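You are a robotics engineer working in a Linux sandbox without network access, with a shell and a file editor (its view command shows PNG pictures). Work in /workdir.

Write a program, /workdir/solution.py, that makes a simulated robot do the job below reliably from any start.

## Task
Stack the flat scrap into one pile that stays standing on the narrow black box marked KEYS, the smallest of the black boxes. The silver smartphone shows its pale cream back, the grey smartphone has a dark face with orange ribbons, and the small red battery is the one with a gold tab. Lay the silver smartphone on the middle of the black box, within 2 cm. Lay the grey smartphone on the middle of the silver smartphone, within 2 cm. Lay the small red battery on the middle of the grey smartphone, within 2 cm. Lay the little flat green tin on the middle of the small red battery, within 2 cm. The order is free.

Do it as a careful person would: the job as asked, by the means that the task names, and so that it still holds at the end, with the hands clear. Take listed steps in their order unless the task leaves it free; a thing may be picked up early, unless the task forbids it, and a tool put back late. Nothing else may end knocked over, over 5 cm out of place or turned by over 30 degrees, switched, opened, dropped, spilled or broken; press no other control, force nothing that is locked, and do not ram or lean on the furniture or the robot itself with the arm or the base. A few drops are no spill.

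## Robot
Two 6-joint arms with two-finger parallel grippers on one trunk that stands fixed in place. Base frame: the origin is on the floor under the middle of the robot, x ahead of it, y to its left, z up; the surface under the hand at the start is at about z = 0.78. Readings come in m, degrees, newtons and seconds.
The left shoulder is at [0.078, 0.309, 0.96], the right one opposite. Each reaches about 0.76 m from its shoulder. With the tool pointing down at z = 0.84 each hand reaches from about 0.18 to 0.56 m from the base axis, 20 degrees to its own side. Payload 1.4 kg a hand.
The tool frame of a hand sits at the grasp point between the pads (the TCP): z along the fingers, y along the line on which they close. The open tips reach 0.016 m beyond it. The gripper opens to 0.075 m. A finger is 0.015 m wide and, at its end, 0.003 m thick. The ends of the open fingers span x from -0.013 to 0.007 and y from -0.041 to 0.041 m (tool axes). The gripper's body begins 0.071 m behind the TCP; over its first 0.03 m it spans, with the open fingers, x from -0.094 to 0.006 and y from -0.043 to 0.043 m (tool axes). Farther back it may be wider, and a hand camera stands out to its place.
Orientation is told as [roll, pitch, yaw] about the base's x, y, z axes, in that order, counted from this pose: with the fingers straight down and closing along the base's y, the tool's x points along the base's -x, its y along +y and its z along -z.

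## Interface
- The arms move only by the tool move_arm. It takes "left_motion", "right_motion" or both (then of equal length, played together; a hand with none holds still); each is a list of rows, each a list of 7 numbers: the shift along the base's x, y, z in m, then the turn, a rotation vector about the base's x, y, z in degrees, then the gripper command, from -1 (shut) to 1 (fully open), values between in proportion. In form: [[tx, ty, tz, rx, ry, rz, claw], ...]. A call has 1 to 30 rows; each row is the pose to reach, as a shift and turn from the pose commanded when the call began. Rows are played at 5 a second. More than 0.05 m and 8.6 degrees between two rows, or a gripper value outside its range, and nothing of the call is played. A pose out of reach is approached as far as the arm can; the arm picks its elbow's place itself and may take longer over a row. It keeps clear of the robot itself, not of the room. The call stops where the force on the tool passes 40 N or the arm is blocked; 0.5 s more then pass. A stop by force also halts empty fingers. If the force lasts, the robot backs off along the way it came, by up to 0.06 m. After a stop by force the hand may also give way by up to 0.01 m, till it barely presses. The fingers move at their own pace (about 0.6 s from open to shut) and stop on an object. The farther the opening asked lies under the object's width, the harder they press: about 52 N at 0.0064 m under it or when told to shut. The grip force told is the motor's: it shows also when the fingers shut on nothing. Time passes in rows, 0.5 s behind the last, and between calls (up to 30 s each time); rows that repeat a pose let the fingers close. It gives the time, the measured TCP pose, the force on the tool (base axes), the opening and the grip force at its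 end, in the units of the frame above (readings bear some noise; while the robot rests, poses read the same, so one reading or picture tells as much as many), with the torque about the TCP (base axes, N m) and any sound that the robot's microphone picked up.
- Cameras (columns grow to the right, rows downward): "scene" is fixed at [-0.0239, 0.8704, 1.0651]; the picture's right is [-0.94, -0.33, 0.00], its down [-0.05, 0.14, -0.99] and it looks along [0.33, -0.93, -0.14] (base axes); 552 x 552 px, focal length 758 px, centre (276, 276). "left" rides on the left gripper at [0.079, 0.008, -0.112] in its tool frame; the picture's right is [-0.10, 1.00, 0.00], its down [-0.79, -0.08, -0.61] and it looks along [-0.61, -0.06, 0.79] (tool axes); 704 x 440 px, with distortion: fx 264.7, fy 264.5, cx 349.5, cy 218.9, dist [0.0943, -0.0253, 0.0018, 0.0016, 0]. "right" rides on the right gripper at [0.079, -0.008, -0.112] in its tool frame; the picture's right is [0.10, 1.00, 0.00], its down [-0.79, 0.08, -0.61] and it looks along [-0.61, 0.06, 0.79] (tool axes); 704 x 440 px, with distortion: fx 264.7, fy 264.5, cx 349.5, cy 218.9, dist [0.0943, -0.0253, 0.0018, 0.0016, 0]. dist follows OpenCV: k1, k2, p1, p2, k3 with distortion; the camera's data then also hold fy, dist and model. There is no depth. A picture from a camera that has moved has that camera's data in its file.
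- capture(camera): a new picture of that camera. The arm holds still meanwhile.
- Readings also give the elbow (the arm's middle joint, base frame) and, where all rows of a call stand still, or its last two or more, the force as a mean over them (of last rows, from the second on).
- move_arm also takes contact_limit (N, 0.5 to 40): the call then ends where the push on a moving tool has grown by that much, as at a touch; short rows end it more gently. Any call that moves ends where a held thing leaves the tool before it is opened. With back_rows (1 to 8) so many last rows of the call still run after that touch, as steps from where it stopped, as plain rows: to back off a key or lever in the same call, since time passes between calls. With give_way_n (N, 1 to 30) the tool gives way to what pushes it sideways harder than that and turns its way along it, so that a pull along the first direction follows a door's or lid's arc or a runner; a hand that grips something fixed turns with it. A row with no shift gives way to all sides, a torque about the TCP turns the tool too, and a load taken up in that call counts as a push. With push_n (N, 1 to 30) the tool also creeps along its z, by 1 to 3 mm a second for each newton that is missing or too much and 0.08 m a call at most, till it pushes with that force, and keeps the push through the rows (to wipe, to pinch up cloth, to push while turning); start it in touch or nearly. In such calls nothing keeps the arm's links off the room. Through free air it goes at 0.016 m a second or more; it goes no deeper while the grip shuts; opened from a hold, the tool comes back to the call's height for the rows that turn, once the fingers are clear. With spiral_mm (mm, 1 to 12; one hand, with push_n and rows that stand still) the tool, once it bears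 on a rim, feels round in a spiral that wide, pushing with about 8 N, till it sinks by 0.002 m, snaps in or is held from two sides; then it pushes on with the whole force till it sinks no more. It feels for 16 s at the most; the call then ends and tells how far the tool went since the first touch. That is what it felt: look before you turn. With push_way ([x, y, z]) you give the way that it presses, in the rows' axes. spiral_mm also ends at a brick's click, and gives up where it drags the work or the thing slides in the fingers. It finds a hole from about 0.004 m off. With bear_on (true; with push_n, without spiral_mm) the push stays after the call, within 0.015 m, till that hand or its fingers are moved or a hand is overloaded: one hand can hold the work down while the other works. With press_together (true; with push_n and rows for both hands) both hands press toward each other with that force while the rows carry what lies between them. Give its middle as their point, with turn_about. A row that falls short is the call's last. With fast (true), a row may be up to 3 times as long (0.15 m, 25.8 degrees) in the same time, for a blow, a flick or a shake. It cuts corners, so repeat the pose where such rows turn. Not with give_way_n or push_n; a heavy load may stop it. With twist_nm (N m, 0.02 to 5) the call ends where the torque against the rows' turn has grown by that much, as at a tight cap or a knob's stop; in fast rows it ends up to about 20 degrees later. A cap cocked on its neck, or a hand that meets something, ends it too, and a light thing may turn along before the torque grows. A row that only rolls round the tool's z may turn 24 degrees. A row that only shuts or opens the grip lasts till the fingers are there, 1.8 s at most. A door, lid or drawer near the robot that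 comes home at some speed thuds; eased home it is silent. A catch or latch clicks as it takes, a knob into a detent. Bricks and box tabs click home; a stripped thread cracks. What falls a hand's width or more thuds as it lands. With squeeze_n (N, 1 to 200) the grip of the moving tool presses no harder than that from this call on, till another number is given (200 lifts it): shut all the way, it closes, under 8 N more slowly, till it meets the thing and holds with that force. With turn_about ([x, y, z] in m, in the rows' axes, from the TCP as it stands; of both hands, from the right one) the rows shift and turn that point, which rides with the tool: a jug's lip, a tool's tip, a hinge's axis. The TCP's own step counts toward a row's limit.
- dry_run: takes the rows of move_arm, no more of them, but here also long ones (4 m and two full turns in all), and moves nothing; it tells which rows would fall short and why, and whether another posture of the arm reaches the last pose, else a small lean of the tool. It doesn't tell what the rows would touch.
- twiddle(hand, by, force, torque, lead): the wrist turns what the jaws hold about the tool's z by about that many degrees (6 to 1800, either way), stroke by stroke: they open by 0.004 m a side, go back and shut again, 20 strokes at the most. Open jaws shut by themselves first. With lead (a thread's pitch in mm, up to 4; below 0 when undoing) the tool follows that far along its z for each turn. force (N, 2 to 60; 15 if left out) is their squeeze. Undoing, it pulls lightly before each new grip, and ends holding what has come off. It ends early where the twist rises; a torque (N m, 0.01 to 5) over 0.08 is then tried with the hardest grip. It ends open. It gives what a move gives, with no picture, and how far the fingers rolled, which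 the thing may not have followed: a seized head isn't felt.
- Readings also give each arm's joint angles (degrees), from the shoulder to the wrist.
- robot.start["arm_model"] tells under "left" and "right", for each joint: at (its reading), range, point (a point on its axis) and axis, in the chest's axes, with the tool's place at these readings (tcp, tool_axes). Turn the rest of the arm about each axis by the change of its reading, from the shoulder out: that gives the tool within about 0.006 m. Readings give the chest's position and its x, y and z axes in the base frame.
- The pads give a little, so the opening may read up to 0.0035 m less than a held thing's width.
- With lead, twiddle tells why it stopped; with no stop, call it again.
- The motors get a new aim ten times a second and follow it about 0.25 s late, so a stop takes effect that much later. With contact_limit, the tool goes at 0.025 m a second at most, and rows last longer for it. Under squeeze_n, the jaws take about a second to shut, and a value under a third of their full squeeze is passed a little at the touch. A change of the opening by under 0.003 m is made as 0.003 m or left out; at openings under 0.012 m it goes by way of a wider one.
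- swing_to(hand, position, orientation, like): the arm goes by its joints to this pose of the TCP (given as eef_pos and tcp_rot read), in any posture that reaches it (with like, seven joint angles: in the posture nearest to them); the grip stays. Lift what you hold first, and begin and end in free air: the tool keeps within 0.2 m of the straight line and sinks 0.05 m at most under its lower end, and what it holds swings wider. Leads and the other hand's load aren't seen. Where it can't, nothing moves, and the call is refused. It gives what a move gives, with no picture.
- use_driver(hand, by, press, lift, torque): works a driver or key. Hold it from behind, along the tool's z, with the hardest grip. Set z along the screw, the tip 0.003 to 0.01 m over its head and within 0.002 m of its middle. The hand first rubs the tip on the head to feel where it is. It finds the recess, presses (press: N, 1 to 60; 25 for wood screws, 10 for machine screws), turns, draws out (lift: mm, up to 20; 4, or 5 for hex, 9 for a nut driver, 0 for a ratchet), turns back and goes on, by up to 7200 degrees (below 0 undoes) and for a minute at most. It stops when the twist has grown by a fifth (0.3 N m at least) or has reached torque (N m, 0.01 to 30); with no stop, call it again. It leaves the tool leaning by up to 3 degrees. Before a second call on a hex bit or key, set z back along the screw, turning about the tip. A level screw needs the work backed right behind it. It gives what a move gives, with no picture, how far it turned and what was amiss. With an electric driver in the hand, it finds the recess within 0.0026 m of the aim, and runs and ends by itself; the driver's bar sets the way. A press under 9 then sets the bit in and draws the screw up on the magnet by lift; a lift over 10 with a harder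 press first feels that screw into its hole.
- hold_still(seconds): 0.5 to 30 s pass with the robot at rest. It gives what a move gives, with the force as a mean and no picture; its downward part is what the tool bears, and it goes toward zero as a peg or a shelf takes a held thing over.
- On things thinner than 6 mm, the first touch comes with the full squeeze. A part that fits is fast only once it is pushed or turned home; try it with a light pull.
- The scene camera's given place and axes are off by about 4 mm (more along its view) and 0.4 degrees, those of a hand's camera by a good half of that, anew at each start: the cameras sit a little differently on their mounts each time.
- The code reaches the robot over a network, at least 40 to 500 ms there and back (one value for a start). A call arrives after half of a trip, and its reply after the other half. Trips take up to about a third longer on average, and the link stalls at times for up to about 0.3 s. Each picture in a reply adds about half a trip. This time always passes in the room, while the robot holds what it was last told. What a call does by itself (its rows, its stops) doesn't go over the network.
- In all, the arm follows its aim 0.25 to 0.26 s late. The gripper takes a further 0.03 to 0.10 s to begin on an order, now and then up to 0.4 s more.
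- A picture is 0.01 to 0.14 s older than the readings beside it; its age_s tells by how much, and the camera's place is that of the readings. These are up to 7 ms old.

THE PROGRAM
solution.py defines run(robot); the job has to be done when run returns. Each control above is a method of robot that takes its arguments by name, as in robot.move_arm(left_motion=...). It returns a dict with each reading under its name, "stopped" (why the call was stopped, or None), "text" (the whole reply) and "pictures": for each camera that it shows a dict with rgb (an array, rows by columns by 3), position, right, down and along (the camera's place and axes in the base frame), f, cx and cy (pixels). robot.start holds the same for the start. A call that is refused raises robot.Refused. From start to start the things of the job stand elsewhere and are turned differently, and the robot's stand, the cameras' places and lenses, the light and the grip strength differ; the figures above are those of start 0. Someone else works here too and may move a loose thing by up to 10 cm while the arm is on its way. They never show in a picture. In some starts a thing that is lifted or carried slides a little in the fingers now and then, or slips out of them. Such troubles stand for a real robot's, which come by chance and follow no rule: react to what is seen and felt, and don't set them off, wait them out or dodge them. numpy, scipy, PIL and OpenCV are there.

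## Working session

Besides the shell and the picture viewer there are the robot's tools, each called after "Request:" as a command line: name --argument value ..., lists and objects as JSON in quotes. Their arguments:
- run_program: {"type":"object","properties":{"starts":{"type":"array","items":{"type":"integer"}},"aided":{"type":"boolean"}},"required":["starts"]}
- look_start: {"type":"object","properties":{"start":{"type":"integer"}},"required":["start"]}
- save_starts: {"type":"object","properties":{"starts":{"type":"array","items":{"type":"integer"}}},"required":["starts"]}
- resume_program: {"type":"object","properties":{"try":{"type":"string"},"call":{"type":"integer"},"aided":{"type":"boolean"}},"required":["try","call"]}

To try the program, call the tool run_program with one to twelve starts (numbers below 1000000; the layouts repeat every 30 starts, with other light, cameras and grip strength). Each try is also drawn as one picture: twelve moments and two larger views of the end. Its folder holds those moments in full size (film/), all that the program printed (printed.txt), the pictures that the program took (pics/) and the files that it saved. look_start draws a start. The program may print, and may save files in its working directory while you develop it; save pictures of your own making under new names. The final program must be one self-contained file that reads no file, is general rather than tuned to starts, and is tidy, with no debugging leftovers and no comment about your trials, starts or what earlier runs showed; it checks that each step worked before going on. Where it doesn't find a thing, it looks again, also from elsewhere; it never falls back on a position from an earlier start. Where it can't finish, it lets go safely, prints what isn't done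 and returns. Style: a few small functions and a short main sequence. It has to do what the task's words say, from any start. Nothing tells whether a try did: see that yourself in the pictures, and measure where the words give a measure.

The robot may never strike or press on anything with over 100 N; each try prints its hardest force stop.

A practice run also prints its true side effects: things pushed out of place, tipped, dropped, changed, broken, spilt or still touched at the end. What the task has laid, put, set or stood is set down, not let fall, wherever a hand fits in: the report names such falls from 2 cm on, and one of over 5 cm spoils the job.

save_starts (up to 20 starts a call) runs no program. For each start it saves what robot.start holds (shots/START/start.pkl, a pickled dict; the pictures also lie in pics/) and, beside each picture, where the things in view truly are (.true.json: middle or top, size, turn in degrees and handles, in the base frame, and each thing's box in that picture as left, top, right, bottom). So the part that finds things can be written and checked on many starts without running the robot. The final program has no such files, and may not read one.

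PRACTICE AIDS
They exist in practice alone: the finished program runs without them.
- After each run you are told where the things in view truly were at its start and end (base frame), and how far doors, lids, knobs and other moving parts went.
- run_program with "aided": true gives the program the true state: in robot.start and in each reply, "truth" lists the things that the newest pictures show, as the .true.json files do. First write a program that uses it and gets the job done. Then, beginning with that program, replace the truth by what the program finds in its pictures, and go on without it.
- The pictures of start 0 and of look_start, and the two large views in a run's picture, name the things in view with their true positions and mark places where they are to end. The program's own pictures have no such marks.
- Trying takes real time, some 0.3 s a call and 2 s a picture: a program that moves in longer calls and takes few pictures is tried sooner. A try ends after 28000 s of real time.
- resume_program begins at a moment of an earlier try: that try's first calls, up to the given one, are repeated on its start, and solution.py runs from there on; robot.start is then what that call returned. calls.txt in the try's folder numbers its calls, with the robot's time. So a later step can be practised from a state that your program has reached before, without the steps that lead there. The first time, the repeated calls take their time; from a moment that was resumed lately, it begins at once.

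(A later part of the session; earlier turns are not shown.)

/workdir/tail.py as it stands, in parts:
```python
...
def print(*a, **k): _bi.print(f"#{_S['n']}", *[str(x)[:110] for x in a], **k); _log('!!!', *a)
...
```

View /workdir/runs/038_start497/film.png

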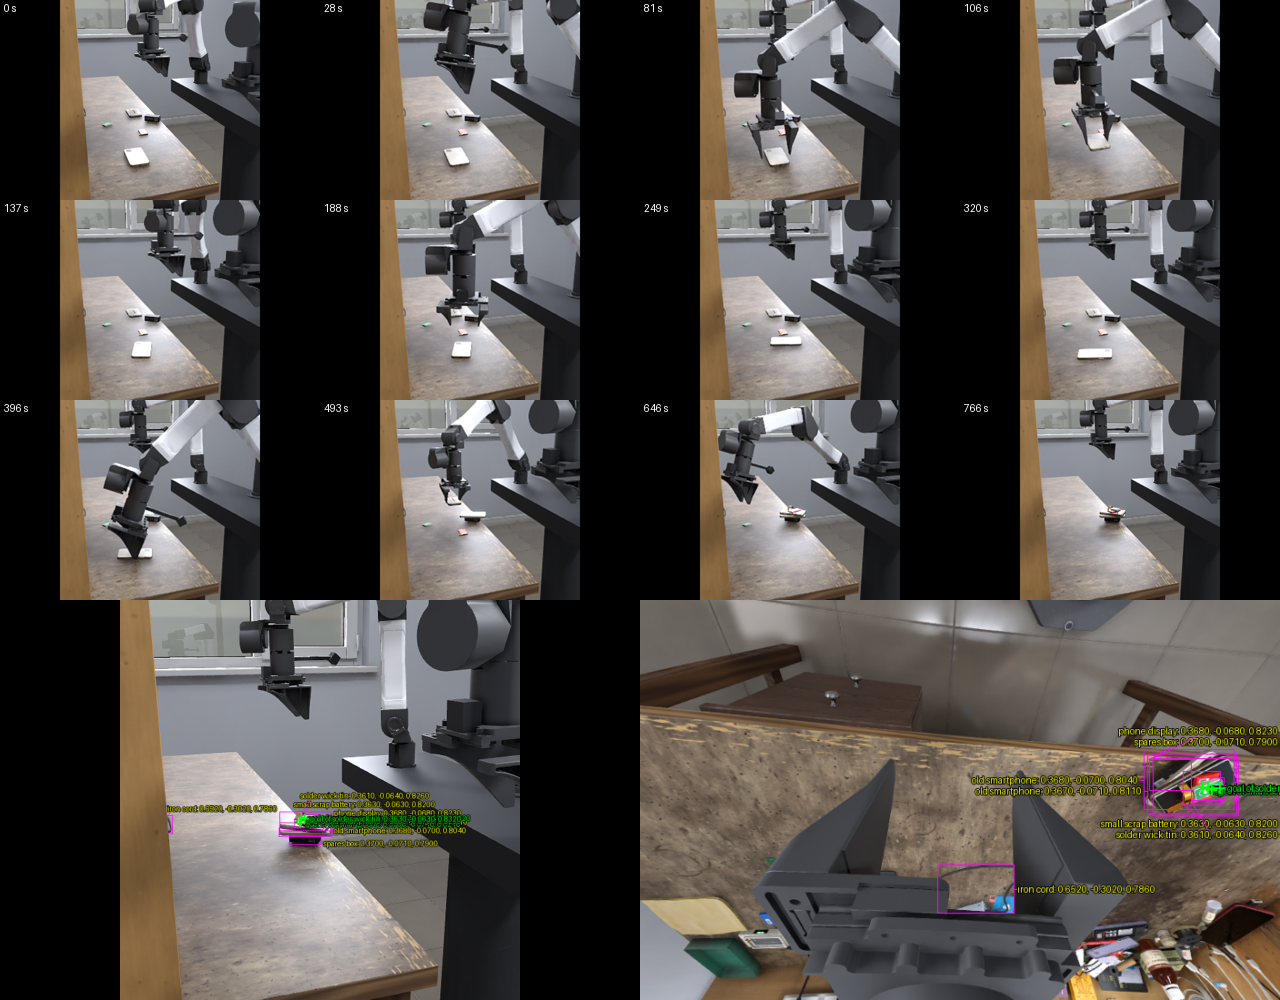

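```bash
cd /workdir && python - <<'E'
import numpy as np
R={495:[(.354,-.023),(.354,-.025),(.354,-.024),(.348,-.029),(.347,-.03)],
497:[(.37,-.071),(.368,-.07),(.367,-.071),(.363,-.063),(.361,-.064)],
498:[(.408,-.08),(.41,-.082),(.409,-.082),(.401,-.079),(.401,-.081)],
501:[(.386,-.055),(.384,-.055),(.383,-.056),(.378,-.061),(.378,-.06)],
504:[(.283,-.07),(.28,-.066),(.283,-.064),(.277,-.069),(.277,-.068)],
508:[(.422,-.018),(.422,-.018),(.42,-.019),(.415,-.025),(.416,-.025)]}
D=np.array([np.linalg.norm(np.diff(v,axis=0),axis=1)*1e3 for v in R.values()])
print(D.max(0).round(1))
E
grep -c Setback runs/03[678]_*/printed.txt | grep -v ':0'; cat runs/03[678]_*/printed.txt | sort | uniq -c; diff solution.py runs/038_start508/solution.py && echo same; grep -n -E "open\(|pickle|truth|imwrite|np\.save|np\.load" solution.py
```

```text
[5.  3.6 8.9 2.2]
runs/036_start446/printed.txt:1
runs/037_start457/printed.txt:1
runs/037_start458/printed.txt:1
runs/037_start470/printed.txt:2
runs/038_start497/printed.txt:3
runs/038_start498/printed.txt:1
      3 Setback: the left hand has lost its hold.
      3 Setback: the right hand has lost its hold.
      2 Setback: the silver phone has moved.
      1 Setback: the tin has moved.
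     30 The pile stands.
same
```

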